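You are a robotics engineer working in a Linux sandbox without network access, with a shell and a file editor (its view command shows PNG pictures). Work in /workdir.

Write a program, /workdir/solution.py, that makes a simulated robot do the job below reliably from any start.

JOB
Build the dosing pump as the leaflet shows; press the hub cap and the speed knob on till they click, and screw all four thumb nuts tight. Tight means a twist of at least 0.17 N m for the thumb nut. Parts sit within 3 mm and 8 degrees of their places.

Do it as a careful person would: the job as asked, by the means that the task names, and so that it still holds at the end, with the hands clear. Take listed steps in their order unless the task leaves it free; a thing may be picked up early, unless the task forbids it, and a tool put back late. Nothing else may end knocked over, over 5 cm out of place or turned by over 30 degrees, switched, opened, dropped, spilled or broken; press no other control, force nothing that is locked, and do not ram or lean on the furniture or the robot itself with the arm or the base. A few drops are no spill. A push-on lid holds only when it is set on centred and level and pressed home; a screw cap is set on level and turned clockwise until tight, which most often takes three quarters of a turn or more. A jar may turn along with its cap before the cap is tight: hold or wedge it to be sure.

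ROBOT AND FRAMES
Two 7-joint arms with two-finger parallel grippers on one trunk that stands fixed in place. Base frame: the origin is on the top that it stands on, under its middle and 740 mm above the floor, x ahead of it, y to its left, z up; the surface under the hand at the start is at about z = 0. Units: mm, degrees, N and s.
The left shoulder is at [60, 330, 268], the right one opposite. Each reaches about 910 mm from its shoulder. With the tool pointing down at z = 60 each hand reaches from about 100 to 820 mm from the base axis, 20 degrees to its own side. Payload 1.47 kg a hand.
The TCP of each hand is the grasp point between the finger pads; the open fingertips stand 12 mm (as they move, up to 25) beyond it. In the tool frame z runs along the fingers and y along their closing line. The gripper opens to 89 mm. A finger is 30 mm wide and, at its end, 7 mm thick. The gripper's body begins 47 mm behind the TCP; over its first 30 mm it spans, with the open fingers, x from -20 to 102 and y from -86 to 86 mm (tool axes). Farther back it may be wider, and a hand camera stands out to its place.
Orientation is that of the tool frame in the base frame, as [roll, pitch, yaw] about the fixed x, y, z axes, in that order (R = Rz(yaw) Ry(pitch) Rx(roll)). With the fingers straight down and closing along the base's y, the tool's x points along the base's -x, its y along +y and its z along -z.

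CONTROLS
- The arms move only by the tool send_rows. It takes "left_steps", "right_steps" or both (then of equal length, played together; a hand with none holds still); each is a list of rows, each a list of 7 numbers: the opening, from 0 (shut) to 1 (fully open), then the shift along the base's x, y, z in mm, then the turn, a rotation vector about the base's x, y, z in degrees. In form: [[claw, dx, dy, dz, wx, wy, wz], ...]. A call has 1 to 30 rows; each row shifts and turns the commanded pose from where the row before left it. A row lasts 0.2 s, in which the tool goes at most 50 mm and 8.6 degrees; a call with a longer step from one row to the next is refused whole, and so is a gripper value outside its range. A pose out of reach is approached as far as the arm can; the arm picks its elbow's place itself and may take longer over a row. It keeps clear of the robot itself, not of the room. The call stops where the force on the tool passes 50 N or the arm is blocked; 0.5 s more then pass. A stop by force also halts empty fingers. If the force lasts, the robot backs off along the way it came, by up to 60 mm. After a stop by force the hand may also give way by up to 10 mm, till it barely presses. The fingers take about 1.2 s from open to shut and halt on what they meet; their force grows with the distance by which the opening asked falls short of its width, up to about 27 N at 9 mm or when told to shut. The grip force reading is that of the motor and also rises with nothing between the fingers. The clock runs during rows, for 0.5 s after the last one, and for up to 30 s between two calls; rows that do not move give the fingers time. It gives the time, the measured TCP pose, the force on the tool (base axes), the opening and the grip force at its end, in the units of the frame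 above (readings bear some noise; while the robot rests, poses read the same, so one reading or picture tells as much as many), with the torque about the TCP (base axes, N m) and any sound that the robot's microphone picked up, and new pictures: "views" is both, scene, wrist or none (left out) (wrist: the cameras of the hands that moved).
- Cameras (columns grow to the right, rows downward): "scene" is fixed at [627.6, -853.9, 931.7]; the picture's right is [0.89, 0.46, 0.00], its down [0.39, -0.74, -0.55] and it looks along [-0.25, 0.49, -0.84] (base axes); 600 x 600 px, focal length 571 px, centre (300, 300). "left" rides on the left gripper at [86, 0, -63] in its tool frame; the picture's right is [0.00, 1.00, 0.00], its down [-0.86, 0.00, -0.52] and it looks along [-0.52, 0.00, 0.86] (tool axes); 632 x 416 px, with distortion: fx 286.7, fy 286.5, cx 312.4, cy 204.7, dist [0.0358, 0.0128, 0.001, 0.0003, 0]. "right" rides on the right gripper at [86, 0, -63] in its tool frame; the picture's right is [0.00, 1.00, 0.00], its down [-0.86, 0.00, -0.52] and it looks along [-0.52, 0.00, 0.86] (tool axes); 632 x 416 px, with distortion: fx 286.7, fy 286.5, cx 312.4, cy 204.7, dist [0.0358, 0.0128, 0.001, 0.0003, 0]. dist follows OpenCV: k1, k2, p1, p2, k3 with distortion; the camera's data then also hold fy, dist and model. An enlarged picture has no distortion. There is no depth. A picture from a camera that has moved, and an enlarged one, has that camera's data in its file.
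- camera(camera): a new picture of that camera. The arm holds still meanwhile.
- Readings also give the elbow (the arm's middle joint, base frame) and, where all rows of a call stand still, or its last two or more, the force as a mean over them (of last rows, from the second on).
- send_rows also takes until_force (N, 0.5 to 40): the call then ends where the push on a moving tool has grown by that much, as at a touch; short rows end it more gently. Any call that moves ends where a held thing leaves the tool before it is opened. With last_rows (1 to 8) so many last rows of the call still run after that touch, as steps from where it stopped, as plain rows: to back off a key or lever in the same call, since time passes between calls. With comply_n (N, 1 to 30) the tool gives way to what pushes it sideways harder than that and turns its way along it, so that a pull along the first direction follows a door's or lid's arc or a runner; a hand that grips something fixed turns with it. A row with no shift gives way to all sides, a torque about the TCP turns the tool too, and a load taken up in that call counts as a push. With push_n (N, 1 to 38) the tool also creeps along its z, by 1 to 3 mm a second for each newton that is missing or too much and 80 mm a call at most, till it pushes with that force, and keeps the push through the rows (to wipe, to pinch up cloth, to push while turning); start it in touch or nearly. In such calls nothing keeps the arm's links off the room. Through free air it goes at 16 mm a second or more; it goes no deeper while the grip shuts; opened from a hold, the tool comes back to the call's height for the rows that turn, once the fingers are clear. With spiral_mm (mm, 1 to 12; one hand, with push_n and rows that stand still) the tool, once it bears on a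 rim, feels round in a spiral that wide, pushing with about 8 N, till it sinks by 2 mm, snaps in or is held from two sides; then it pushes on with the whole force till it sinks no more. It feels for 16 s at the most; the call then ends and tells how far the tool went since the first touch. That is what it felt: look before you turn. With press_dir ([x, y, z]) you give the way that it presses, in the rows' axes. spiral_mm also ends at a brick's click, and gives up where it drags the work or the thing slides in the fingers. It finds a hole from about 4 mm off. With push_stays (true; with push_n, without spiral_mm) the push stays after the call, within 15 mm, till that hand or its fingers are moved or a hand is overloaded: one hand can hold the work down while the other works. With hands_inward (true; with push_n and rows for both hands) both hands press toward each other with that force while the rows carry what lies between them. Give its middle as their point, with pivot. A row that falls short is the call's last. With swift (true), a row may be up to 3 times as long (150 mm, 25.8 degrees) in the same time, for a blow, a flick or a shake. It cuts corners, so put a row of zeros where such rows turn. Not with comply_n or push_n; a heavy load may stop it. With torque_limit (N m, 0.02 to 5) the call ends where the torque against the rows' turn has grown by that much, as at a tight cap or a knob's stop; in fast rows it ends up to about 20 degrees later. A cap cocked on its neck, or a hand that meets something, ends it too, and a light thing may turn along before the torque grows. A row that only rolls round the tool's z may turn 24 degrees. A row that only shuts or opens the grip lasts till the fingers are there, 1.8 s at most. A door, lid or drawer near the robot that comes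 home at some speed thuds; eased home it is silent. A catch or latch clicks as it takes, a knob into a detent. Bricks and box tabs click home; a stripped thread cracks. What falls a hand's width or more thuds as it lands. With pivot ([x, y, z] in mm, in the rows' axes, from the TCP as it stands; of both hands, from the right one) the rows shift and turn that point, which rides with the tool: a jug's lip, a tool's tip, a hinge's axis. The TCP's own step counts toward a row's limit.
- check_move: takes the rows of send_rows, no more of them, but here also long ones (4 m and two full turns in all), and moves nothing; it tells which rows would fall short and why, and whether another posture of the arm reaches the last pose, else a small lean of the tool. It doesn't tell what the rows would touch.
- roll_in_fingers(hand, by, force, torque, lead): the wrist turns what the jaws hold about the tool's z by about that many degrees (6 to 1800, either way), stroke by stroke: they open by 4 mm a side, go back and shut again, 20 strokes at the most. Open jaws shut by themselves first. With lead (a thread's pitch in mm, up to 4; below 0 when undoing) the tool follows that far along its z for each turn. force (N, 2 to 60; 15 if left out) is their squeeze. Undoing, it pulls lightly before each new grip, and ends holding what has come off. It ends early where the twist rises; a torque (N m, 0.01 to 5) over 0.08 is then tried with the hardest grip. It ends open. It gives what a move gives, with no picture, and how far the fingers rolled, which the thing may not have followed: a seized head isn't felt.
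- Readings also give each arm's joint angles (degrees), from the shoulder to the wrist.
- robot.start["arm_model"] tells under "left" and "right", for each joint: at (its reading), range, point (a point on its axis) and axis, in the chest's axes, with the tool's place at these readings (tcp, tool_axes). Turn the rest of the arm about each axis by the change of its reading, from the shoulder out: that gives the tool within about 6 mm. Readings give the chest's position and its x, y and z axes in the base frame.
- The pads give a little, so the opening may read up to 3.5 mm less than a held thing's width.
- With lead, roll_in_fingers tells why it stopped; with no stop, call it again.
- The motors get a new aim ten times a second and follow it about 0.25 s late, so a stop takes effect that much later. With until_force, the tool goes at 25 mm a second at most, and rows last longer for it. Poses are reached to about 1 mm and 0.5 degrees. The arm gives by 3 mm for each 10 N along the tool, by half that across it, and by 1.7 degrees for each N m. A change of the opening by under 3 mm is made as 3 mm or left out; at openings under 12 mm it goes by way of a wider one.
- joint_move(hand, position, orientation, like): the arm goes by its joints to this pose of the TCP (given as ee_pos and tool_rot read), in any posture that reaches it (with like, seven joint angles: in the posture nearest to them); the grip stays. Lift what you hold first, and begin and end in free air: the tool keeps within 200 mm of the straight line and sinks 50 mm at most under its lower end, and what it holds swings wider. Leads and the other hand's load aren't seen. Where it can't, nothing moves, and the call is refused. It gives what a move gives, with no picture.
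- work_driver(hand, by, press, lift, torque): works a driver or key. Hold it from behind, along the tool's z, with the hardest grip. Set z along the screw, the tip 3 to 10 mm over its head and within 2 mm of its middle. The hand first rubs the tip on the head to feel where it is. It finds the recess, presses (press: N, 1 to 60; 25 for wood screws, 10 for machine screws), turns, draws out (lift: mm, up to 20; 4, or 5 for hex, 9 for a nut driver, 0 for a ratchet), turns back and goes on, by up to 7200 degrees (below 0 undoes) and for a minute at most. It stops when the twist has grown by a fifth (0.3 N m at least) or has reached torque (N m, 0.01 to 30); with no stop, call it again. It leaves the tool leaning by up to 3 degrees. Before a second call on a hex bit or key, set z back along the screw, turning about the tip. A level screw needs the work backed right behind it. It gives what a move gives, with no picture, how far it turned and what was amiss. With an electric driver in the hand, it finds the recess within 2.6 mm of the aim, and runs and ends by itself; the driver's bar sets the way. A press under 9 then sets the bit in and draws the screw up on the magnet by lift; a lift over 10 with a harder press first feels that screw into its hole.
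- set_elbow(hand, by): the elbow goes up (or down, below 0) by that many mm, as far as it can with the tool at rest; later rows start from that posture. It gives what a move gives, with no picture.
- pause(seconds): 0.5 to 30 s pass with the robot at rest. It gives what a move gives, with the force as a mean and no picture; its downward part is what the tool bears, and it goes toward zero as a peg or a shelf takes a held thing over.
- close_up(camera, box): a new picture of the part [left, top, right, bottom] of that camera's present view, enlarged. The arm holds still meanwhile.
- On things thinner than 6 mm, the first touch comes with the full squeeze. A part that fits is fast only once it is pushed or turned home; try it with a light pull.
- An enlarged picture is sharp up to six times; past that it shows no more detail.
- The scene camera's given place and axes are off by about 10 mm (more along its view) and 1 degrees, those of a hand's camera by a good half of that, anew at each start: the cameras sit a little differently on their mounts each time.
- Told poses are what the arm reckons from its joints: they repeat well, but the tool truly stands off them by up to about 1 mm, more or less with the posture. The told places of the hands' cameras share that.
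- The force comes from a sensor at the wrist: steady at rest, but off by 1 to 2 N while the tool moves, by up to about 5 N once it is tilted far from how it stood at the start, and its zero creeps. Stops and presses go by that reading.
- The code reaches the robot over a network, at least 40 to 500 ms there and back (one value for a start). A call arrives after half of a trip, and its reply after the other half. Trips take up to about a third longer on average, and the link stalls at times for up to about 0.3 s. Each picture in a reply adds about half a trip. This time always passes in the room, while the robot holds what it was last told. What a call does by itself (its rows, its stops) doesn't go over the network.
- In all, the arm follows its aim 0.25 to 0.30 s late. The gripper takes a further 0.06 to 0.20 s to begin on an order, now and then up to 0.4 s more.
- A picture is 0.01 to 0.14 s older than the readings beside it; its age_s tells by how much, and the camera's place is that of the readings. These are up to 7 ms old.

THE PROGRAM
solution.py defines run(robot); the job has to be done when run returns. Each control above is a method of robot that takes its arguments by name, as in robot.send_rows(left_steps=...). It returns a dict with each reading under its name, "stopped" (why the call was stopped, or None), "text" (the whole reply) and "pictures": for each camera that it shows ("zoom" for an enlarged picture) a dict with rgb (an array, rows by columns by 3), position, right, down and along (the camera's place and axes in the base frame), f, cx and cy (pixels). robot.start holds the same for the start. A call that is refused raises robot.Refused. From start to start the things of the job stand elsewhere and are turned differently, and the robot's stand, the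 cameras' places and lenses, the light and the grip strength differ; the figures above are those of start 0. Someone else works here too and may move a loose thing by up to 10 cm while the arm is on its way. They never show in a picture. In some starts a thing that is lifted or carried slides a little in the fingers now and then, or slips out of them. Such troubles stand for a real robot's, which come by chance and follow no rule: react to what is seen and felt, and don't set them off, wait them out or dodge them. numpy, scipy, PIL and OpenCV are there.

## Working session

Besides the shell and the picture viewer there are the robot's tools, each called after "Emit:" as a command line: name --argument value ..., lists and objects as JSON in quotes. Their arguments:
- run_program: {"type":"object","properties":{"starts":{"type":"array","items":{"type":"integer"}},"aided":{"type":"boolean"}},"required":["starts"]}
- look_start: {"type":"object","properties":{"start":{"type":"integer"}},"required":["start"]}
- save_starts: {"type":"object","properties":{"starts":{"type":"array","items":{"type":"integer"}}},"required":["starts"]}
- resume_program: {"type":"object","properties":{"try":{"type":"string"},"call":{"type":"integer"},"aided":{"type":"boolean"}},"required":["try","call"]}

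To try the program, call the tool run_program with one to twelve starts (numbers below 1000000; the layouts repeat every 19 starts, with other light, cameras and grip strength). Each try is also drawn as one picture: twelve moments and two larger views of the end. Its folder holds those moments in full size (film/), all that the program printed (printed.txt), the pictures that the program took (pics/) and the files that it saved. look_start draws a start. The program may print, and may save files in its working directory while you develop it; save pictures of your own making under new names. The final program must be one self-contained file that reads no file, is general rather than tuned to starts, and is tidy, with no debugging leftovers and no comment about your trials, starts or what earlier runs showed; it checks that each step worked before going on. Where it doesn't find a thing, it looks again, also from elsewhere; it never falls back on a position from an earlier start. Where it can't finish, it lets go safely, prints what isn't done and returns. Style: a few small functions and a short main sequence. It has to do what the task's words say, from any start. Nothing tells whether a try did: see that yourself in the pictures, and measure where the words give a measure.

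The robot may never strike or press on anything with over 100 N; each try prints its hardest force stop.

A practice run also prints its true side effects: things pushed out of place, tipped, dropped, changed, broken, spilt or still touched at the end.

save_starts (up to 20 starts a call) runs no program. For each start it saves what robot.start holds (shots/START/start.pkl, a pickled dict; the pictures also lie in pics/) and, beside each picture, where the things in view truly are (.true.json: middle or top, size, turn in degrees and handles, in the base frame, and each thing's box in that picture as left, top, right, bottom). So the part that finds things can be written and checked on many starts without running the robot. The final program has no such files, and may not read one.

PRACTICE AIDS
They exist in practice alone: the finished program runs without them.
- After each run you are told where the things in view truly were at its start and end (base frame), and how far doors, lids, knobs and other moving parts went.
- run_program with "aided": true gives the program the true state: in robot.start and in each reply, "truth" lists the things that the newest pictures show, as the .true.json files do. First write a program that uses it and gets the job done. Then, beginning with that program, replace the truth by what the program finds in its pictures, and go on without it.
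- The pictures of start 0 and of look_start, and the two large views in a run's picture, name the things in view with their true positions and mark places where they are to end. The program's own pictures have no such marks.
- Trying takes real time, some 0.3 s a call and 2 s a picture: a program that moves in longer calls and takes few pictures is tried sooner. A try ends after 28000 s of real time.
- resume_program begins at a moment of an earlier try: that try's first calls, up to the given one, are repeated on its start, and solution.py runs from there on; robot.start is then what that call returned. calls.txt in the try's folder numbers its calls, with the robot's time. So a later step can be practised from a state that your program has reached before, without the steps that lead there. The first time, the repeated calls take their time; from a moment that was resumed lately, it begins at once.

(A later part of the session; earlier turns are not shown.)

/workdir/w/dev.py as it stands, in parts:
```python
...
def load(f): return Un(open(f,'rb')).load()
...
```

Emit:
run_program --starts '[209,215,213,218,210,212,214,217]'

```text
start 209: the program ran to its end; ended at 1603 s after 831 calls; force stops 0; side effects: none; picture: runs/043_start209/film.png
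truly, at the start (base frame, mm): pump motor middle [307.0, -331.0, 69.0], turned -59.0 degrees; thrust washer middle [318.0, -79.0, 22.0], turned -48.0 degrees; drive disc middle [221.0, 29.0, 25.0], turned -48.0 degrees; roller pin middle [169.0, -18.0, 22.0], turned -48.0 degrees; roller middle [297.0, 39.0, 10.0], turned -30.0 degrees; roller pin middle [202.0, -55.0, 22.0], turned -48.0 degrees; roller middle [409.0, -272.0, 10.0], turned 71.0 degrees; roller pin middle [235.0, -92.0, 22.0], turned -48.0 degrees; roller middle [417.0, -180.0, 10.0], turned -148.0 degrees; keeper disc middle [271.0, -27.0, 24.0], turned -48.0 degrees; track housing middle [534.0, -311.0, 28.0], turned -115.0 degrees; inlet fitting middle [509.0, -541.0, 15.0], turned -129.0 degrees; outlet fitting middle [733.0, -569.0, 15.0], turned 27.0 degrees; pump cover middle [666.0, -399.0, 30.0], turned -41.0 degrees; hub cap middle [145.0, -267.0, 7.0], turned 65.0 degrees; speed knob middle [456.0, -390.0, 9.0], turned 128.0 degrees
truly, at the end (base frame, mm): pump motor middle [307.0, -331.0, 69.0], turned -59.0 degrees; thrust washer middle [291.0, -306.0, 64.0], turned -152.0 degrees; drive disc middle [292.0, -306.0, 70.0], turned 180.0 degrees; roller middle [311.0, -295.0, 85.0], turned -104.0 degrees; roller pin middle [274.0, -295.0, 87.0], turned -139.0 degrees; roller middle [293.0, -326.0, 85.0], turned 146.0 degrees; roller pin middle [292.0, -327.0, 87.0], turned -33.0 degrees; roller middle [274.0, -295.0, 85.0], turned 151.0 degrees; keeper disc middle [292.0, -306.0, 98.0], turned -59.0 degrees; track housing middle [292.0, -305.0, 90.0], turned -59.0 degrees; inlet fitting middle [233.0, -321.0, 102.0], turned -59.0 degrees; outlet fitting middle [251.0, -352.0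, 102.0], turned -59.0 degrees; pump cover middle [292.0, -305.0, 128.0], turned -59.0 degrees; hub cap middle [292.0, -306.0, 110.0], turned -8.0 degrees; speed knob middle [341.0, -386.0, 72.0], turned 101.0 degrees; thumb nut middle [278.0, -360.0, 131.0], turned -73.0 degrees
The pump is built.

start 215: the program ran to its end; ended at 670 s after 369 calls; force stops 0; side effects: none; picture: runs/043_start215/film.png
truly, at the start (base frame, mm): pump motor middle [332.0, -304.0, 69.0], turned -45.0 degrees; thrust washer middle [295.0, -90.0, 22.0], turned -41.0 degrees; drive disc middle [185.0, 4.0, 25.0], turned -41.0 degrees; roller pin middle [140.0, -49.0, 22.0], turned -41.0 degrees; roller middle [114.0, -228.0, 10.0], turned 132.0 degrees; roller pin middle [178.0, -82.0, 22.0], turned -41.0 degrees; roller middle [41.0, -177.0, 10.0], turned -146.0 degrees; roller pin middle [216.0, -114.0, 22.0], turned -41.0 degrees; roller middle [213.0, -306.0, 10.0], turned 35.0 degrees; keeper disc middle [242.0, -45.0, 24.0], turned -41.0 degrees; track housing middle [453.0, -454.0, 28.0], turned 142.0 degrees; inlet fitting middle [799.0, -522.0, 15.0], turned 156.0 degrees; outlet fitting middle [547.0, -319.0, 15.0], turned 77.0 degrees; pump cover middle [616.0, -493.0, 30.0], turned -47.0 degrees; hub cap middle [425.0, -219.0, 7.0], turned 32.0 degrees; thumb nut middle [559.0, -661.0, 20.0], turned -57.0 degrees
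truly, at the end (base frame, mm): pump motor middle [332.0, -304.0, 69.0], turned -45.0 degrees; drive disc middle [312.0, -282.0, 70.0], turned -46.0 degrees; roller pin middle [327.0, -268.0, 87.0], turned -41.0 degrees; roller middle [327.0, -268.0, 85.0], turned 119.0 degrees; roller pin middle [291.0, -277.0, 87.0], turned -116.0 degrees; roller middle [41.0, -177.0, 10.0], turned -146.0 degrees; roller pin middle [317.0, -303.0, 87.0], turned -12.0 degrees; roller middle [386.0, -613.0, 10.0], turned 70.0 degrees; keeper disc middle [242.0, -45.0, 24.0], turned -41.0 degrees; track housing middle [453.0, -454.0, 28.0], turned 142.0 degrees; inlet fitting middle [799.0, -522.0, 15.0], turned 156.0 degrees; outlet fitting middle [547.0, -319.0, 15.0], turned 77.0 degrees; pump cover middle [616.0, -493.0, 30.0], turned -47.0 degrees; hub cap middle [425.0, -219.0, 7.0], turned 32.0 degrees; speed knob middle [247.0, 37.0, 9.0], turned -29.0 degrees; thumb nut middle [559.0, -661.0, 20.0], turned -57.0 degrees
Trying again, since the arm has got into an awkward posture.
Trying again, since the arm has got into an awkward posture.
Trying again, since the arm has got into an awkward posture.
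Trying again, since the arm has got into an awkward posture.
Trying again, since the arm has got into an awkward posture.
Stopped, since the arm has got into an awkward posture. Not done: roller, roller, keeper disc, hub cap, track housing, inlet fitting, outlet fitting, cover, thumb nut, thumb nut, thumb nut, thumb nut, speed knob

start 213: the program ran to its end; ended at 892 s after 582 calls; force stops 0; side effects: none; picture: runs/043_start213/film.png
truly, at the start (base frame, mm): pump motor middle [261.0, -340.0, 69.0], turned 35.0 degrees; thrust washer middle [255.0, -122.0, 22.0], turned -46.0 degrees; drive disc middle [155.0, -17.0, 25.0], turned -46.0 degrees; roller pin middle [105.0, -65.0, 22.0], turned -46.0 degrees; roller middle [302.0, -15.0, 10.0], turned 16.0 degrees; roller pin middle [139.0, -102.0, 22.0], turned -46.0 degrees; roller pin middle [174.0, -138.0, 22.0], turned -46.0 degrees; roller middle [75.0, -216.0, 10.0], turned 63.0 degrees; keeper disc middle [207.0, -71.0, 24.0], turned -46.0 degrees; track housing middle [446.0, -232.0, 28.0], turned -38.0 degrees; inlet fitting middle [603.0, -548.0, 27.0], turned -134.0 degrees; outlet fitting middle [735.0, -585.0, 15.0], turned -135.0 degrees; pump cover middle [653.0, -438.0, 30.0], turned -46.0 degrees; hub cap middle [398.0, -140.0, 7.0], turned 66.0 degrees; speed knob middle [138.0, -254.0, 9.0], turned 48.0 degrees; thumb nut middle [694.0, -602.0, 8.0], turned 128.0 degrees
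truly, at the end (base frame, mm): pump motor middle [261.0, -340.0, 69.0], turned 35.0 degrees; track housing middle [237.0, -357.0, 90.0], turned 35.0 degrees; inlet fitting middle [256.0, -416.0, 102.0], turned 35.0 degrees; outlet fitting middle [721.0, -570.0, 15.0], turned -136.0 degrees; pump cover middle [653.0, -438.0, 30.0], turned -46.0 degrees; hub cap middle [236.0, -357.0, 110.0], turned -21.0 degrees; speed knob middle [138.0, -254.0, 9.0], turned 48.0 degrees; thumb nut middle [694.0, -602.0, 8.0], turned 128.0 degrees; thumb nut middle [511.0, -639.0, 8.0], turned 96.0 degrees; thumb nut middle [502.0, -431.0, 8.0], turned -155.0 degrees; thumb nut middle [554.0, -342.0, 8.0], turned 159.0 degrees; cover parts board middle [631.0, -494.0, 10.0], turned -46.0 degrees
Trying again, since the part has slipped out of the fingers.
Trying again, since the part has slipped out of the fingers.
Trying again, since the part has slipped out of the fingers.
Trying again, since the part has slipped out of the fingers.
Trying again, since the arm fell short.
Trying again, since the arm fell short.
Trying again, since the arm fell short.
Trying again, since the arm fell short.
Stopped, since the arm fell short. Not done: outlet fitting, cover, thumb nut, thumb nut, thumb nut, thumb nut, speed knob

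start 218: the program ran to its end; ended at 1656 s after 747 calls; force stops 0; side effects: none; picture: runs/043_start218/film.png
truly, at the start (base frame, mm): pump motor middle [274.0, -403.0, 69.0], turned 23.0 degrees; thrust washer middle [276.0, -120.0, 22.0], turned -45.0 degrees; drive disc middle [173.0, -18.0, 25.0], turned -45.0 degrees; roller pin middle [124.0, -67.0, 22.0], turned -45.0 degrees; roller middle [280.0, 7.0, 10.0], turned -24.0 degrees; roller pin middle [159.0, -102.0, 22.0], turned -45.0 degrees; roller middle [313.0, -44.0, 10.0], turned -134.0 degrees; roller pin middle [194.0, -138.0, 22.0], turned -45.0 degrees; roller middle [85.0, -195.0, 10.0], turned -81.0 degrees; keeper disc middle [226.0, -71.0, 24.0], turned -45.0 degrees; track housing middle [511.0, -319.0, 28.0], turned 71.0 degrees; inlet fitting middle [722.0, -569.0, 15.0], turned 26.0 degrees; outlet fitting middle [782.0, -479.0, 9.0], turned -63.0 degrees; pump cover middle [635.0, -458.0, 30.0], turned -45.0 degrees; hub cap middle [263.0, 64.0, 7.0], turned 13.0 degrees; speed knob middle [375.0, -124.0, 9.0], turned -127.0 degrees
truly, at the end (base frame, mm): pump motor middle [274.0, -403.0, 69.0], turned 23.0 degrees; thrust washer middle [246.0, -415.0, 64.0], turned -65.0 degrees; roller middle [239.0, -396.0, 85.0], turned -137.0 degrees; roller middle [234.0, -433.0, 85.0], turned -126.0 degrees; keeper disc middle [246.0, -415.0, 98.0], turned 143.0 degrees; track housing middle [247.0, -415.0, 90.0], turned 23.0 degrees; inlet fitting middle [254.0, -476.0, 102.0], turned 23.0 degrees; outlet fitting middle [287.0, -462.0, 102.0], turned 23.0 degrees; pump cover middle [246.0, -414.0, 128.0], turned -67.0 degrees; hub cap middle [246.0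, -415.0, 110.0], turned -83.0 degrees; speed knob middle [332.0, -378.0, 72.0], turned -103.0 degrees; thumb nut middle [225.0, -468.0, 131.0], turned -34.0 degrees; thumb nut middle [299.0, -436.0, 131.0], turned 124.0 degrees; thumb nut middle [194.0, -394.0, 131.0], turned 135.0 degrees; thumb nut middle [267.0, -362.0, 131.0], turned -121.0 degrees; cover parts board middle [614.0, -515.0, 10.0], turned -45.0 degrees
Trying again, since the track housing is not where it was.
Trying again, since the arm fell short.
The pump is built.

start 210: the program ran to its end; ended at 911 s after 538 calls; force stops 0; side effects: dp hub on the floor; picture: runs/043_start210/film.png
truly, at the start (base frame, mm): pump motor middle [333.0, -313.0, 69.0], turned 81.0 degrees; thrust washer middle [297.0, -108.0, 22.0], turned -48.0 degrees; drive disc middle [200.0, 0.0, 25.0], turned -48.0 degrees; roller pin middle [148.0, -47.0, 22.0], turned -48.0 degrees; roller middle [367.0, -73.0, 9.0], turned 132.0 degrees; roller pin middle [181.0, -85.0, 22.0], turned -48.0 degrees; roller middle [91.0, 16.0, 10.0], turned -9.0 degrees; roller pin middle [215.0, -122.0, 22.0], turned -48.0 degrees; roller middle [444.0, -175.0, 10.0], turned 81.0 degrees; keeper disc middle [250.0, -56.0, 24.0], turned -48.0 degrees; track housing middle [454.0, -440.0, 28.0], turned 133.0 degrees; inlet fitting middle [596.0, -342.0, 15.0], turned 126.0 degrees; outlet fitting middle [633.0, -583.0, 27.0], turned 164.0 degrees; pump cover middle [635.0, -458.0, 30.0], turned -45.0 degrees; hub cap middle [79.0, -163.0, 7.0], turned 176.0 degrees; speed knob middle [103.0, -209.0, 9.0], turned -165.0 degrees
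truly, at the end (base frame, mm): pump motor middle [333.0, -313.0, 69.0], turned 81.0 degrees; thrust washer middle [327.0, -343.0, 64.0], turned -102.0 degrees; drive disc middle [328.0, -343.0, 70.0], turned -160.0 degrees; roller middle [342.0, -327.0, 85.0], turned -132.0 degrees; roller middle [336.0, -363.0, 85.0], turned -76.0 degrees; roller middle [308.0, -339.0, 85.0], turned 102.0 degrees; keeper disc middle [328.0, -343.0, 98.0], turned -159.0 degrees; track housing middle [454.0, -440.0, 28.0], turned 133.0 degrees; inlet fitting middle [596.0, -342.0, 15.0], turned 126.0 degrees; outlet fitting middle [633.0, -583.0, 27.0], turned 164.0 degrees; pump cover middle [635.0, -458.0, 30.0], turned -45.0 degrees; hub cap middle [-308.0, -919.0, -733.0], turned -87.0 degrees; speed knob middle [103.0, -209.0, 9.0], turned -165.0 degrees; thumb nut middle [753.0, -446.0, 8.0], turned -43.0 degrees; thumb nut middle [478.0, -566.0, 8.0], turned -62.0 degrees; thumb nut middle [376.0, -541.0, 8.0], turned -41.0 degrees
Trying again, since the arm has got into an awkward posture.
Trying again, since there is no free way.
Trying again, since the arm stopped in row 23 (right hand): the arm was blocked (upper arm on something outside); the commanded pose is now the measured one.
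Trying again, since the arm stopped in row 23 (right hand): the arm was blocked (upper arm on something outside); the commanded pose is now the measured one.
Trying again, since the arm stopped in row 23 (right hand): the arm was blocked (upper arm on something outside); the commanded pose is now the measured one.
Stopped, since the arm stopped in row 23 (right hand): the arm was blocked (upper arm on something outside); the commanded pose is now the measured one. Not done: hub cap, track housing, inlet fitting, outlet fitting, cover, thumb nut, thumb nut, thumb nut, thumb nut, speed knob

start 212: the program ran to its end; ended at 2381 s after 1185 calls; force stops 0; side effects: none; picture: runs/043_start212/film.png
truly, at the start (base frame, mm): pump motor middle [337.0, -318.0, 69.0], turned -123.0 degrees; thrust washer middle [285.0, -71.0, 22.0], turned -48.0 degrees; drive disc middle [187.0, 37.0, 25.0], turned -48.0 degrees; roller pin middle [135.0, -11.0, 22.0], turned -48.0 degrees; roller middle [175.0, -236.0, 10.0], turned -180.0 degrees; roller pin middle [169.0, -48.0, 22.0], turned -48.0 degrees; roller middle [272.0, 91.0, 10.0], turned 24.0 degrees; roller pin middle [203.0, -85.0, 22.0], turned -48.0 degrees; roller middle [303.0, -186.0, 10.0], turned 158.0 degrees; keeper disc middle [238.0, -19.0, 24.0], turned -48.0 degrees; track housing middle [483.0, -405.0, 28.0], turned -45.0 degrees; inlet fitting middle [689.0, -484.0, 27.0], turned 125.0 degrees; outlet fitting middle [694.0, -545.0, 27.0], turned 69.0 degrees; pump cover middle [723.0, -388.0, 30.0], turned -50.0 degrees; hub cap middle [323.0, 56.0, 7.0], turned 63.0 degrees; speed knob middle [388.0, -54.0, 9.0], turned 77.0 degrees
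truly, at the end (base frame, mm): pump motor middle [337.0, -318.0, 69.0], turned -123.0 degrees; thrust washer middle [353.0, -292.0, 64.0], turned -49.0 degrees; roller pin middle [335.0, -303.0, 87.0], turned -158.0 degrees; roller middle [371.0, -304.0, 85.0], turned -68.0 degrees; roller middle [355.0, -271.0, 85.0], turned -126.0 degrees; keeper disc middle [353.0, -293.0, 98.0], turned -122.0 degrees; track housing middle [354.0, -293.0, 90.0], turned 57.0 degrees; inlet fitting middle [425.0, -650.0, 15.0], turned 49.0 degrees; outlet fitting middle [694.0, -545.0, 27.0], turned 69.0 degrees; pump cover middle [723.0, -388.0, 30.0], turned -50.0 degrees; hub cap middle [353.0, -293.0, 110.0], turned -45.0 degrees; speed knob middle [388.0, -54.0, 9.0], turned 77.0 degrees; thumb nut middle [832.0, -502.0, 8.0], turned -97.0 degrees; thumb nut middle [472.0, -521.0, 8.0], turned -34.0 degrees; thumb nut middle [720.0, -609.0, 8.0], turned -101.0 degrees; thumb nut middle [513.0, -315.0, 8.0], turned 143.0 degrees
Trying again, since the part has slipped out of the fingers.
Trying again, since the part has slipped out of the fingers.
Trying again, since the part has slipped out of the fingers.
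Trying again, since the roller is not where it was.
Trying again, since the inlet fitting does not go in.
Trying again, since the inlet fitting does not go in.
Trying again, since the inlet fitting does not go in.
Trying again, since the inlet fitting does not go in.
Trying again, since the inlet fitting does not go in.
Stopped, since the inlet fitting does not go in. Not done: inlet fitting, outlet fitting, cover, thumb nut, thumb nut, thumb nut, thumb nut, speed knob

start 214: the program ran to its end; ended at 1863 s after 723 calls; force stops 0; side effects: none; picture: runs/043_start214/film.png
truly, at the start (base frame, mm): pump motor middle [500.0, -261.0, 69.0], turned -57.0 degrees; thrust washer middle [339.0, -100.0, 22.0], turned -48.0 degrees; drive disc middle [241.0, 7.0, 25.0], turned -48.0 degrees; roller pin middle [189.0, -40.0, 22.0], turned -48.0 degrees; roller middle [53.0, -88.0, 10.0], turned -5.0 degrees; roller pin middle [223.0, -77.0, 22.0], turned -48.0 degrees; roller middle [276.0, -255.0, 9.0], turned -143.0 degrees; roller pin middle [257.0, -114.0, 22.0], turned -48.0 degrees; roller middle [134.0, -186.0, 10.0], turned -165.0 degrees; keeper disc middle [291.0, -49.0, 24.0], turned -48.0 degrees; track housing middle [317.0, -305.0, 28.0], turned -133.0 degrees; inlet fitting middle [712.0, -331.0, 15.0], turned -110.0 degrees; outlet fitting middle [588.0, -621.0, 15.0], turned -141.0 degrees; pump cover middle [670.0, -423.0, 30.0], turned -45.0 degrees; hub cap middle [329.0, 36.0, 7.0], turned 107.0 degrees; speed knob middle [170.0, 94.0, 9.0], turned 113.0 degrees
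truly, at the end (base frame, mm): pump motor middle [500.0, -261.0, 69.0], turned -57.0 degrees; roller pin middle [503.0, -224.0, 87.0], turned -134.0 degrees; roller pin middle [486.0, -256.0, 87.0], turned -16.0 degrees; keeper disc middle [485.0, -235.0, 98.0], turned -58.0 degrees; track housing middle [485.0, -235.0, 90.0], turned -57.0 degrees; inlet fitting middle [425.0, -252.0, 102.0], turned -57.0 degrees; outlet fitting middle [445.0, -282.0, 102.0], turned -57.0 degrees; pump cover middle [485.0, -235.0, 128.0], turned -58.0 degrees; hub cap middle [484.0, -236.0, 110.0], turned 65.0 degrees; speed knob middle [535.0, -315.0, 72.0], turned -5.0 degrees; thumb nut middle [539.0, -248.0, 131.0], turned -93.0 degrees; thumb nut middle [429.0, -223.0, 131.0], turned 92.0 degrees; thumb nut middle [472.0, -291.0, 131.0], turned 39.0 degrees; thumb nut middle [496.0, -180.0, 131.0], turned -83.0 degrees; dosing pump leaflet middle [627.0, -65.0, 133.0], turned -45.0 degrees; cover parts board middle [649.0, -479.0, 10.0], turned -45.0 degrees
The pump is built.

start 217: the program ran to its end; ended at 2037 s after 1190 calls; force stops 0; side effects: none; picture: runs/043_start217/film.png
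truly, at the start (base frame, mm): pump motor middle [307.0, -453.0, 69.0], turned -138.0 degrees; thrust washer middle [276.0, -120.0, 22.0], turned -45.0 degrees; drive disc middle [173.0, -18.0, 25.0], turned -45.0 degrees; roller pin middle [124.0, -67.0, 22.0], turned -45.0 degrees; roller middle [88.0, -31.0, 10.0], turned -68.0 degrees; roller pin middle [159.0, -102.0, 22.0], turned -45.0 degrees; roller middle [387.0, -124.0, 10.0], turned -65.0 degrees; roller pin middle [194.0, -138.0, 22.0], turned -45.0 degrees; roller middle [103.0, -219.0, 10.0], turned 121.0 degrees; keeper disc middle [226.0, -71.0, 24.0], turned -45.0 degrees; track housing middle [481.0, -284.0, 28.0], turned -68.0 degrees; inlet fitting middle [665.0, -319.0, 15.0], turned 76.0 degrees; outlet fitting middle [400.0, -529.0, 15.0], turned -46.0 degrees; pump cover middle [599.0, -500.0, 30.0], turned -43.0 degrees; hub cap middle [379.0, -193.0, 7.0], turned 45.0 degrees; speed knob middle [441.0, -399.0, 9.0], turned 163.0 degrees
truly, at the end (base frame, mm): pump motor middle [307.0, -453.0, 69.0], turned -138.0 degrees; roller pin middle [337.0, -413.0, 87.0], turned 162.0 degrees; roller middle [344.0, -449.0, 85.0], turned -68.0 degrees; roller pin middle [310.0, -437.0, 87.0], turned -106.0 degrees; keeper disc middle [330.0, -433.0, 98.0], turned -139.0 degrees; track housing middle [330.0, -432.0, 90.0], turned -138.0 degrees; inlet fitting middle [304.0, -376.0, 102.0], turned -138.0 degrees; outlet fitting middle [278.0, -400.0, 102.0], turned -138.0 degrees; pump cover middle [330.0, -433.0, 128.0], turned -48.0 degrees; hub cap middle [330.0, -433.0, 110.0], turned -4.0 degrees; speed knob middle [259.0, -495.0, 72.0], turned -157.0 degrees; thumb nut middle [386.0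, -436.0, 131.0], turned -93.0 degrees; thumb nut middle [273.0, -429.0, 131.0], turned -162.0 degrees; thumb nut middle [326.0, -489.0, 131.0], turned 96.0 degrees; thumb nut middle [333.0, -376.0, 131.0], turned 97.0 degrees; cover parts board middle [579.0, -557.0, 10.0], turned -43.0 degrees
Trying again, since something is in the way of the speed knob.
The pump is built.
```

```bash
cd /workdir; ls runs/043_start215 | head; ls runs/043_start215/pics | wc -l; head -c 1500 runs/043_start215/calls.txt; echo; tail -n 95 runs/043_start215/calls.txt | cut -c1-260
```

```text
calls.txt
film
film.png
pics
printed.txt
solution.py
138
1 3.0 s send_rows
2 4.4 s send_rows
3 4.7 s check_move
4 9.8 s send_rows
5 10.0 s camera
6 10.3 s check_move
7 12.3 s send_rows
8 12.5 s camera
9 12.8 s check_move
10 15.1 s send_rows
11 15.4 s camera
12 15.7 s check_move
13 17.6 s send_rows
14 17.8 s camera
15 18.1 s check_move
16 20.5 s send_rows
17 22.0 s set_elbow
18 22.2 s camera
19 22.5 s check_move
20 24.5 s send_rows
21 24.7 s camera
22 25.0 s check_move
23 27.0 s send_rows
24 27.2 s camera
25 30.2 s check_move
26 35.1 s send_rows
27 35.3 s close_up
28 35.7 s check_move
29 38.3 s send_rows
30 39.9 s set_elbow
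31 40.1 s close_up
32 40.5 s check_move
33 44.0 s send_rows
34 45.1 s set_elbow
35 45.3 s close_up
36 45.7 s check_move
37 49.0 s send_rows
38 50.5 s set_elbow
39 50.8 s close_up
40 51.1 s check_move
41 53.1 s send_rows
42 53.3 s close_up
43 66.8 s check_move
44 71.6 s send_rows
45 71.8 s close_up
46 77.6 s check_move
47 79.2 s send_rows
48 79.4 s close_up
49 81.4 s check_move
50 85.8 s send_rows
51 86.8 s set_elbow
52 87.0 s close_up
53 88.8 s check_move
54 90.3 s send_rows
55 91.8 s set_elbow
56 92.0 s close_up
57 93.8 s check_move
58 95.8 s send_rows
59 96.0 s close_up
60 96.8 s check_move
61 98.7 s send_rows
62 99.0 s close_up
63 100.1 s check_move
64 101.3 s send_rows
65 101.5 s close_up
66 102.6 s check_move
67 103.8 s send_rows
68 104.0 s close_up
69 109.6 s check_move
70 112.8 s send_rows
71 113.0 s close_up
72 117.8 s check_move
73 121.4 s send_rows
74 122.6 s set_elbow
75 122.7 s close_up
76 129.5 s che
267 488.5 s send_rows
268 497.5 s check_move
269 498.7 s send_rows
270 499.0 s check_move
271 504.4 s send_rows
272 504.6 s close_up
273 505.9 s send_rows
274 508.7 s send_rows
275 510.5 s send_rows
276 512.0 s send_rows
277 512.6 s check_move
278 512.9 s check_move
279 517.8 s send_rows
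280 519.5 s set_elbow
281 522.5 s send_rows
282 524.2 s send_rows
283 524.7 s check_move
284 528.7 s send_rows
285 529.8 s set_elbow
286 531.0 s send_rows
287 533.0 s send_rows
288 533.5 s check_move
289 533.8 s check_move
290 535.8 s send_rows
291 536.9 s set_elbow
292 540.1 s send_rows
293 542.0 s send_rows
294 542.4 s check_move
295 546.4 s send_rows
296 547.5 s set_elbow
297 548.7 s send_rows
298 550.7 s send_rows
299 551.1 s check_move
300 551.4 s check_move
301 553.4 s send_rows
302 554.6 s set_elbow
303 557.5 s send_rows
304 560.0 s send_rows
305 560.5 s check_move
306 564.7 s send_rows
307 565.9 s set_elbow
308 567.9 s send_rows
309 569.8 s send_rows
310 570.3 s check_move
311 570.5 s check_move
312 572.5 s send_rows
313 573.6 s set_elbow
314 576.6 s send_rows
315 578.3 s send_rows
316 578.8 s check_move
317 582.8 s send_rows
318 584.0 s set_elbow
319 585.2 s send_rows
320 587.2 s send_rows
321 587.6 s check_move
322 587.9 s check_move
323 589.8 s send_rows
324 591.0 s set_elbow
325 594.1 s send_rows
326 595.9 s send_rows
327 596.3 s check_move
328 600.2 s send_rows
329 601.4 s set_elbow
330 602.6 s send_rows
331 604.5 s send_rows
332 605.1 s check_move
333 605.3 s check_move
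334 607.2 s send_rows
335 608.4 s set_elbow
336 611.6 s send_rows
337 613.3 s send_rows
338 613.8 s check_move
339 617.8 s send_rows
340 619.0 s set_elbow
341 620.1 s send_rows
342 622.1 s send_rows
343 622.6 s check_move
344 622.8 s check_move
345 624.8 s send_rows
346 626.0 s set_elbow
347 628.9 s send_rows
348 630.7 s send_rows
349 631.1 s check_move
350 635.0 s send_rows
351 636.2 s set_elbow
352 639.4 s send_rows
353 641.2 s send_rows
354 648.2 s send_rows
355 655.0 s send_rows
356 659.2 s send_rows
357 660.6 s send_rows
358 662.2 s send_rows
359 665.1 s send_rows
360 666.3 s send_rows
361 670.1 s joint_move
```

View /workdir/runs/043_start215/film.png

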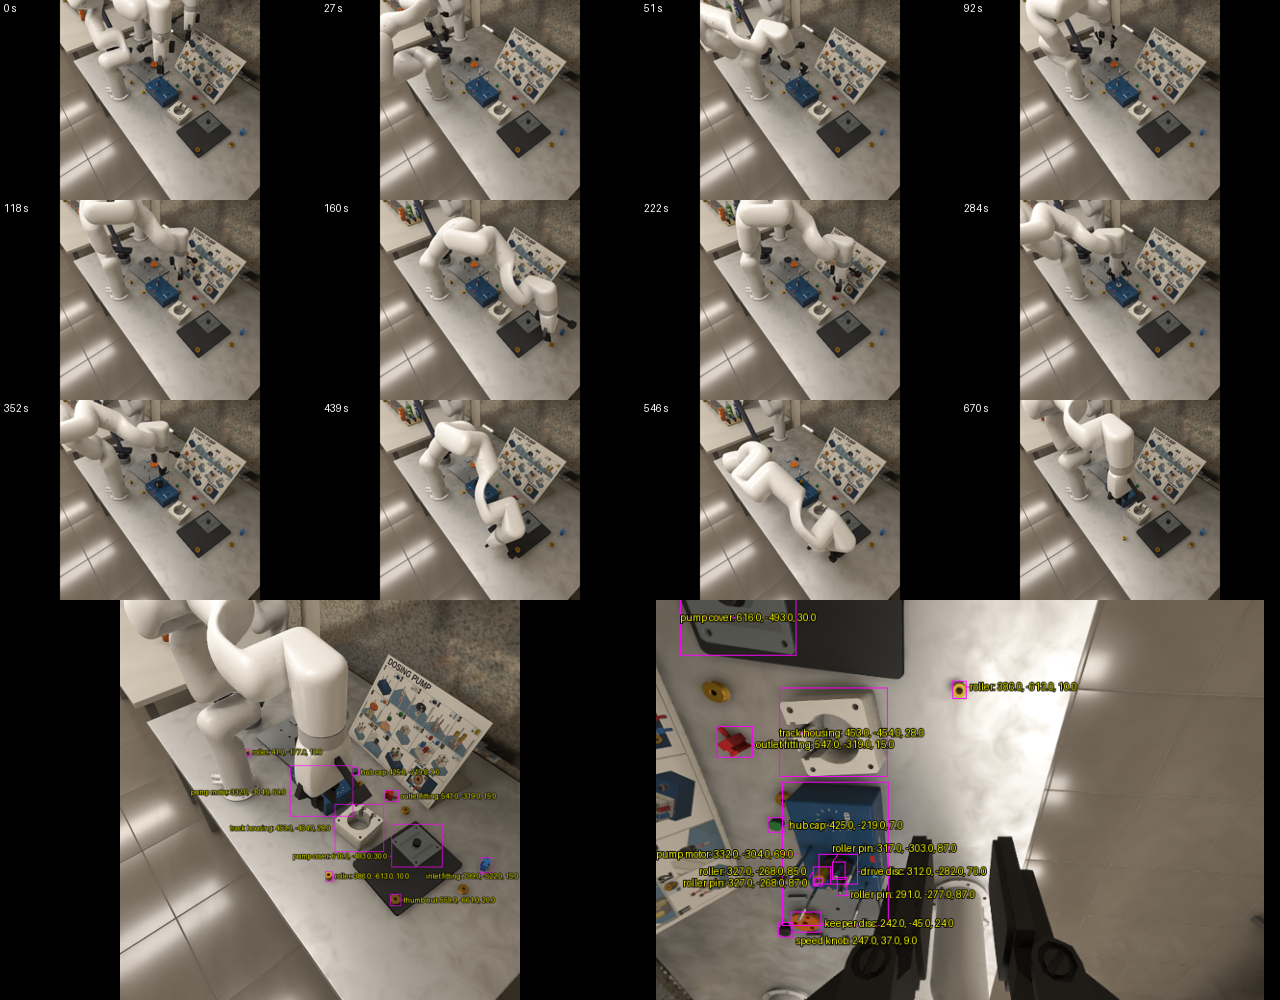

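View /workdir/runs/043_start210/film.png

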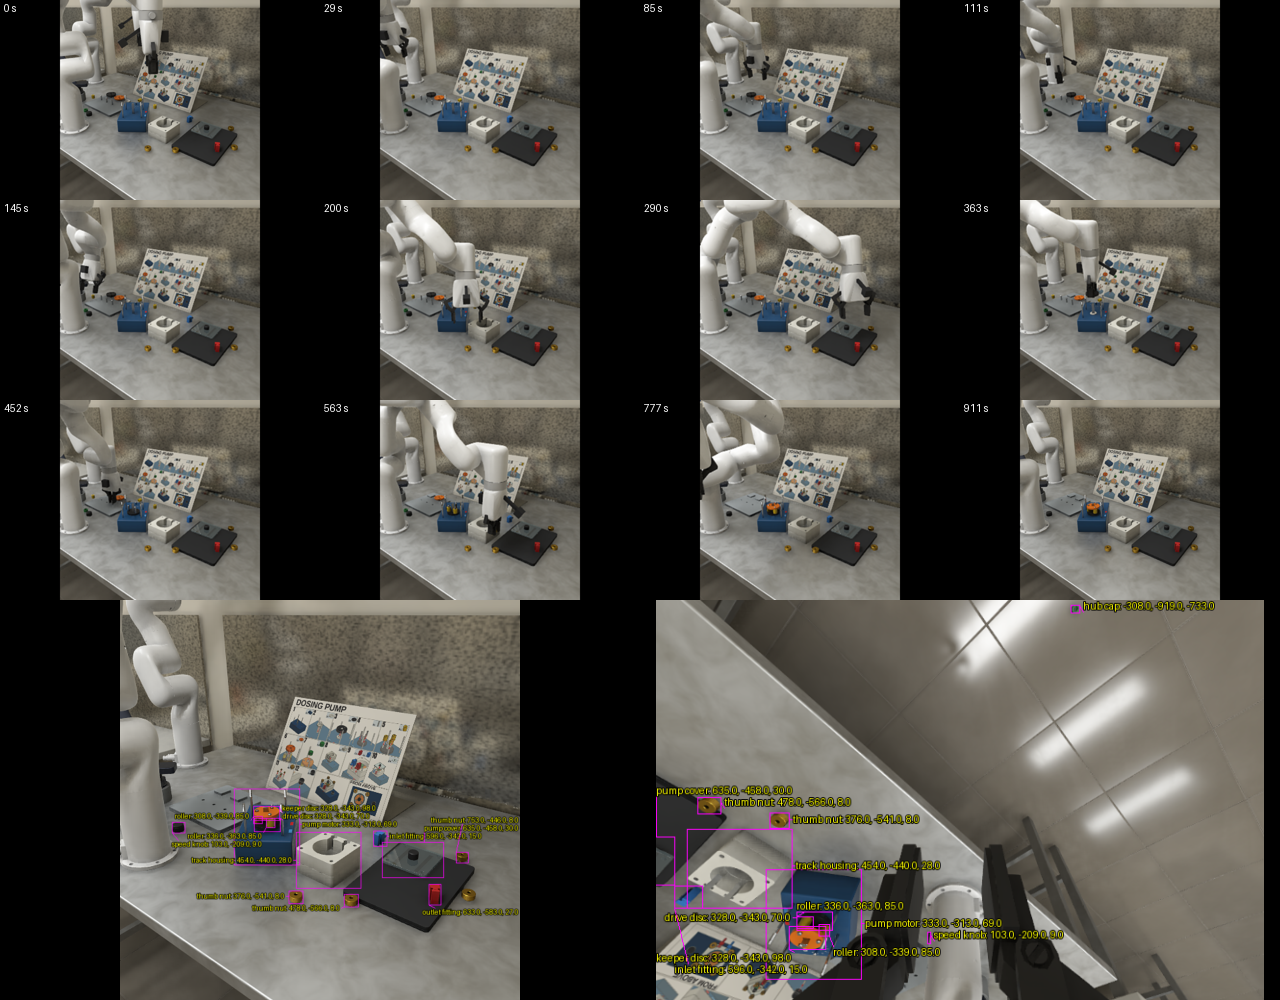

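View /workdir/runs/043_start213/film.png

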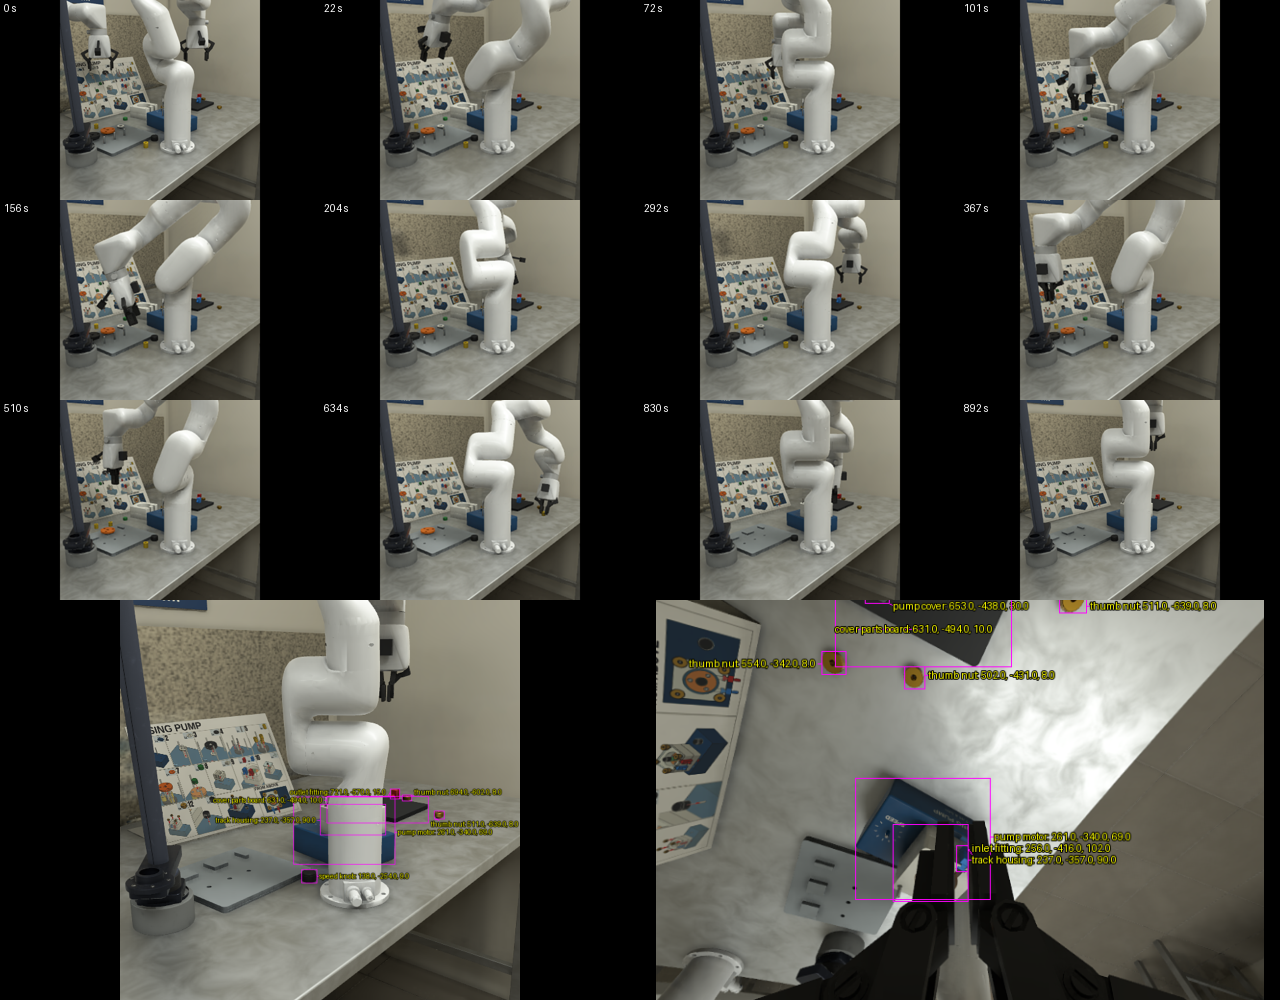

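View /workdir/runs/043_start212/film.png

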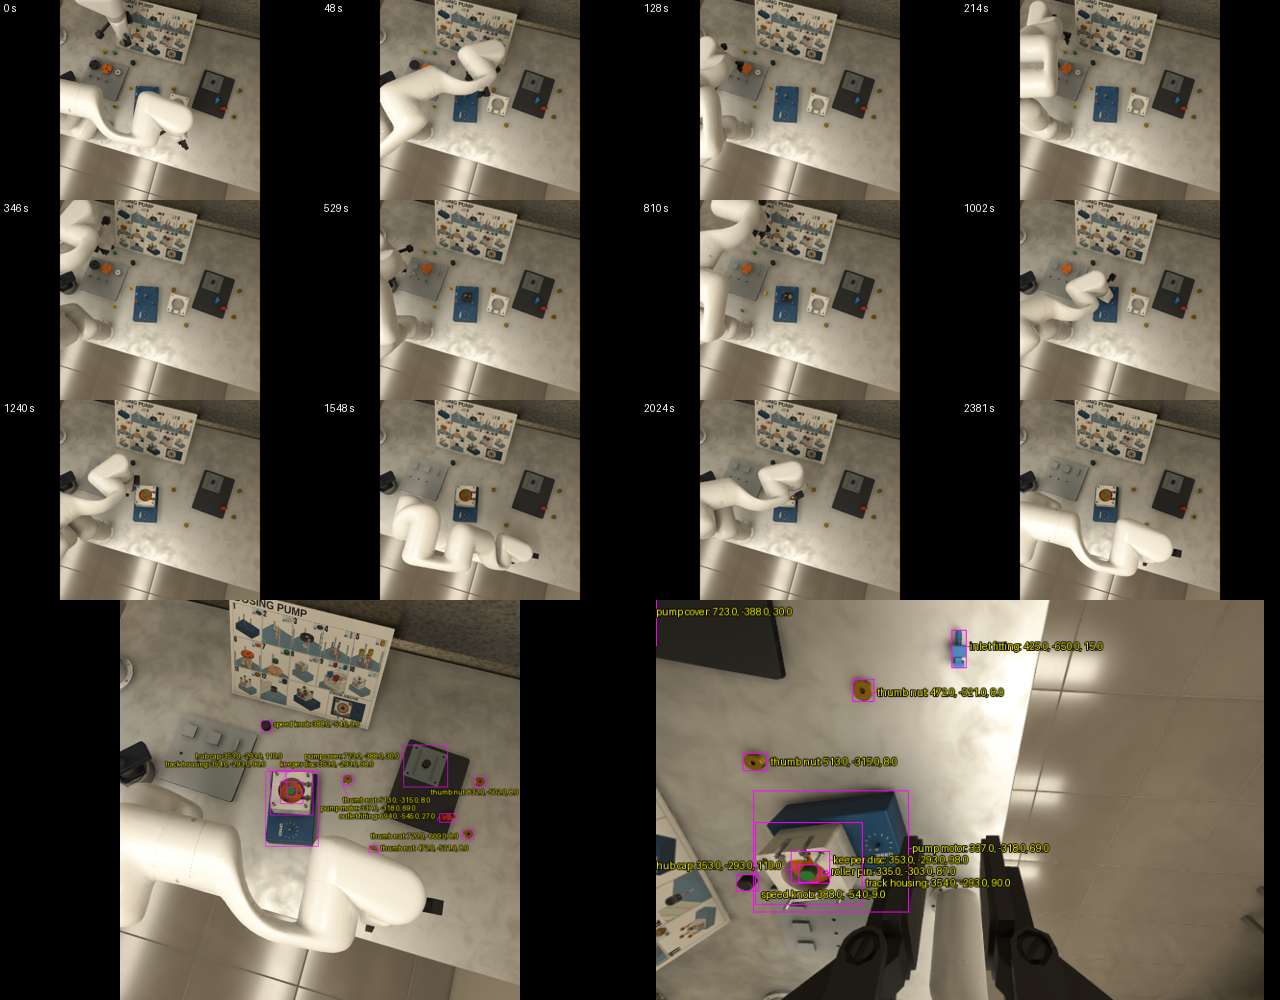

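```bash
cd /workdir && for s in 209 210 212 213 214 215 217 218; do echo $s $(grep -c joint_move runs/043_start$s/calls.txt) $(grep -c set_elbow runs/043_start$s/calls.txt); done; tail -n 135 runs/043_start210/calls.txt | awk '{printf "%s:%s:%s ", $1,$2,substr($4,1,6)}'; echo; echo; tail -n 110 runs/043_start213/calls.txt | awk '{printf "%s:%s:%s ", $1,$2,substr($4,1,6)}'; ls runs/043_start213/pics | tail -5; cat runs/043_start213/pics/$(ls runs/043_start213/pics | grep json | tail -1)
```

```text
209 5 17
210 3 32
212 14 32
213 5 19
214 6 31
215 1 26
217 6 20
218 8 22
396:711.6:set_el 397:712.8:send_r 398:713.9:send_r 399:715.7:joint_ 400:715.9:check_ 401:721.4:send_r 402:722.8:set_el 403:724.8:send_r 404:726.7:send_r 405:729.5:send_r 406:735.5:send_r 407:737.3:joint_ 408:738.5:send_r 409:740.8:check_ 410:742.0:send_r 411:742.2:check_ 412:746.8:send_r 413:748.0:set_el 414:748.2:close_ 415:749.7:send_r 416:751.7:send_r 417:753.2:send_r 418:754.8:send_r 419:755.4:check_ 420:755.6:check_ 421:755.9:check_ 422:762.7:send_r 423:767.4:send_r 424:768.6:set_el 425:769.8:send_r 426:771.0:send_r 427:771.5:check_ 428:771.9:check_ 429:772.2:check_ 430:773.4:send_r 431:774.0:check_ 432:774.2:check_ 433:774.5:check_ 434:774.8:check_ 435:775.0:check_ 436:775.3:check_ 437:775.6:check_ 438:775.9:check_ 439:776.1:check_ 440:777.2:send_r 441:778.4:set_el 442:779.5:send_r 443:780.7:send_r 444:781.2:check_ 445:786.5:send_r 446:787.6:send_r 447:789.6:send_r 448:790.1:check_ 449:790.4:check_ 450:790.6:check_ 451:790.9:check_ 452:791.1:check_ 453:791.4:check_ 454:791.6:check_ 455:791.9:check_ 456:792.2:check_ 457:796.6:send_r 458:798.0:set_el 459:799.2:send_r 460:800.4:send_r 461:800.9:check_ 462:806.0:send_r 463:807.2:send_r 464:809.2:send_r 465:809.8:check_ 466:810.2:check_ 467:810.5:check_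 468:810.8:check_ 469:811.0:check_ 470:811.4:check_ 471:811.6:check_ 472:811.9:check_ 473:812.2:check_ 474:816.4:send_r 475:817.7:set_el 476:818.9:send_r 477:820.0:send_r 478:820.5:check_ 479:825.6:send_r 480:826.9:send_r 481:828.9:send_r 482:829.4:check_ 483:829.6:check_ 484:829.9:check_ 485:830.1:check_ 486:830.4:check_ 487:830.6:check_ 488:830.9:check_ 489:831.1:check_ 490:831.4:check_ 491:835.5:send_r 492:836.9:set_el 493:838.1:send_r 494:839.3:send_r 495:839.8:check_ 496:845.1:send_r 497:846.3:send_r 498:848.3:send_r 499:849.3:send_r 500:849.8:check_ 501:850.0:check_ 502:850.3:check_ 503:850.5:check_ 504:850.8:check_ 505:851.1:check_ 506:851.4:check_ 507:851.6:check_ 508:851.9:check_ 509:852.2:check_ 510:852.4:check_ 511:852.7:check_ 512:853.0:check_ 513:857.5:send_r 514:858.9:set_el 515:860.1:send_r 516:861.3:send_r 517:861.8:check_ 518:868.6:send_r 519:869.9:send_r 520:871.5:set_el 521:875.1:send_r 522:881.9:send_r 523:883.1:send_r 524:890.1:send_r 525:896.9:send_r 526:902.7:send_r 527:904.8:send_r 528:906.4:send_r 529:910.0:send_r 530:911.1:send_r 

473:744.7:check_ 474:744.8:check_ 475:745.8:send_r 476:745.9:check_ 477:746.9:send_r 478:747.0:close_ 479:748.1:send_r 480:750.1:send_r 481:751.5:send_r 482:753.0:send_r 483:753.1:check_ 484:756.5:send_r 485:756.6:close_ 486:756.8:close_ 487:756.9:close_ 488:758.2:send_r 489:760.7:send_r 490:762.2:send_r 491:763.7:send_r 492:765.1:send_r 493:765.2:close_ 494:766.9:send_r 495:767.0:check_ 496:767.1:check_ 497:768.3:send_r 498:768.4:close_ 499:768.6:close_ 500:769.7:send_r 501:772.8:send_r 502:774.2:send_r 503:775.9:send_r 504:776.0:check_ 505:776.1:check_ 506:777.1:send_r 507:777.2:check_ 508:779.6:send_r 509:779.7:close_ 510:780.9:send_r 511:782.8:send_r 512:784.2:send_r 513:785.6:send_r 514:785.8:check_ 515:789.4:send_r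 516:789.5:close_ 517:789.6:close_ 518:789.8:close_ 519:791.1:send_r 520:793.3:send_r 521:799.9:send_r 522:802.4:send_r 523:803.6:send_r 524:805.0:send_r 525:805.1:close_ 526:806.2:send_r 527:806.3:check_ 528:806.4:check_ 529:807.5:send_r 530:807.6:check_ 531:814.2:send_r 532:815.8:send_r 533:817.2:set_el 534:817.3:close_ 535:818.6:send_r 536:820.4:send_r 537:821.9:send_r 538:823.3:send_r 539:823.5:check_ 540:830.1:send_r 541:831.8:send_r 542:831.9:close_ 543:832.0:close_ 544:832.2:close_ 545:843.7:send_r 546:846.1:send_r 547:850.0:send_r 548:851.2:send_r 549:852.7:send_r 550:852.7:close_ 551:853.8:send_r 552:854.0:check_ 553:854.1:check_ 554:855.1:send_r 555:855.2:check_ 556:861.8:send_r 557:863.5:send_r 558:863.5:close_ 559:864.6:send_r 560:865.7:send_r 561:867.5:send_r 562:868.9:send_r 563:870.4:send_r 564:871.4:send_r 565:872.8:send_r 566:874.3:send_r 567:875.3:send_r 568:876.3:send_r 569:877.4:send_r 570:878.4:send_r 571:879.4:send_r 572:880.4:send_r 573:881.5:send_r 574:882.3:send_r 575:883.3:send_r 576:884.1:send_r 577:885.0:send_r 578:887.8:send_r 579:888.8:joint_ 580:889.8:send_r 581:890.9:send_r 582:891.7:joint_ 593_zoom.png
599_zoom.json
599_zoom.png
607_zoom.json
607_zoom.png
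{"position": [790.4, -641.8, 157.1], "right": [-0.7086, -0.7056, 0.0011], "down": [-0.6041, 0.6075, 0.5158], "along": [-0.3645, 0.3648, -0.8567], "f": 1018.1, "cx": 308.6, "cy": 278.9, "age_s": 0.03}
```

```bash
cd /workdir && cat w/mont.py; ls runs/043_start212/pics | grep png | head -30 | tr '\n' ' '; sed -n 40,60p runs/043_start212/calls.txt
```

```text
import sys,cv2,numpy as np,glob
def mont(files,out,cols=3,scale=1.0,label=True):
    ims=[]
    for f in files:
        im=cv2.imread(f) if isinstance(f,str) else f
        ims.append((f if isinstance(f,str) else '',im))
    H=max(i.shape[0] for _,i in ims);W=max(i.shape[1] for _,i in ims)
    rows=(len(ims)+cols-1)//cols
    M=np.zeros((rows*H,cols*W,3),np.uint8)
    for k,(f,im) in enumerate(ims):
        y,x=k//cols*H,k%cols*W
        M[y:y+im.shape[0],x:x+im.shape[1]]=im
        if label and f: cv2.putText(M,f.split('/')[-1][:-4],(x+3,y+14),0,.5,(255,0,255),1)
    if scale!=1: M=cv2.resize(M,None,fx=scale,fy=scale,interpolation=cv2.INTER_AREA)
    cv2.imwrite(out,M)
if __name__=='__main__':
    mont(sys.argv[4:],sys.argv[1],int(sys.argv[2]),float(sys.argv[3]))
000_left.png 000_right.png 000_scene.png 006_right.png 009_right.png 013_right.png 016_right.png 021_right.png 024_right.png 028_right.png 032_zoom.png 038_zoom.png 041_zoom.png 046_zoom.png 050_zoom.png 055_zoom.png 059_zoom.png 064_zoom.png 069_zoom.png 074_zoom.png 078_zoom.png 083_zoom.png 086_zoom.png 090_zoom.png 094_zoom.png 098_zoom.png 1000_zoom.png 1007_zoom.png 1015_zoom.png 1016_zoom.png 40 56.4 s send_rows
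41 56.8 s close_up
42 70.1 s check_move
43 75.2 s send_rows
44 75.5 s close_up
45 81.3 s check_move
46 84.2 s send_rows
47 84.5 s close_up
48 86.1 s check_move
49 91.4 s send_rows
50 92.7 s set_elbow
51 93.0 s close_up
52 95.1 s check_move
53 96.8 s send_rows
54 97.9 s set_elbow
55 98.3 s close_up
56 100.1 s check_move
57 102.1 s send_rows
58 103.6 s set_elbow
59 103.9 s close_up
60 105.1 s check_move
```

```bash
cd /workdir && python3 w/mont.py w/m1.png 3 0.8 runs/043_start212/pics/{046,050,055}_zoom.png; python3 - <<'E'
import glob,json
for f in sorted(glob.glob('/workdir/runs/043_start212/pics/*.json'),key=lambda f:int(f.split('/')[-1].split('_')[0])):
    d=json.load(open(f)); n=int(f.split('/')[-1].split('_')[0])
    if 640<n<800: print(n,d['position'],d['f'])
E
```

```text
649 [515.7, -494.3, 192.2] 467.1
657 [433.5, -241.6, 315.0] 513.8
658 [433.6, -241.6, 315.0] 525.1
659 [433.6, -241.6, 315.0] 333.8
684 [433.2, -242.1, 314.9] 514.0
685 [433.2, -242.2, 314.8] 522.8
686 [433.2, -242.2, 314.8] 333.8
694 [432.8, -242.9, 258.9] 454.9
701 [767.1, -431.3, 170.0] 1027.2
708 [232.3, -194.5, 258.8] 461.8
709 [232.2, -195.3, 259.1] 580.5
710 [232.2, -195.3, 259.1] 687.2
725 [234.3, -194.4, 260.0] 463.5
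726 [234.3, -194.5, 259.8] 580.8
728 [234.2, -194.5, 259.8] 683.1
744 [234.8, -194.9, 259.3] 463.2
745 [234.7, -194.9, 259.1] 580.5
746 [234.7, -194.9, 259.1] 683.1
767 [492.8, -712.0, 158.9] 683.1
777 [488.9, -706.9, 203.0] 916.6
784 [493.7, -713.1, 157.5] 1026.5
793 [234.4, -195.0, 260.7] 465.0
794 [234.5, -195.0, 260.7] 583.0
795 [234.5, -195.0, 260.7] 686.9
```

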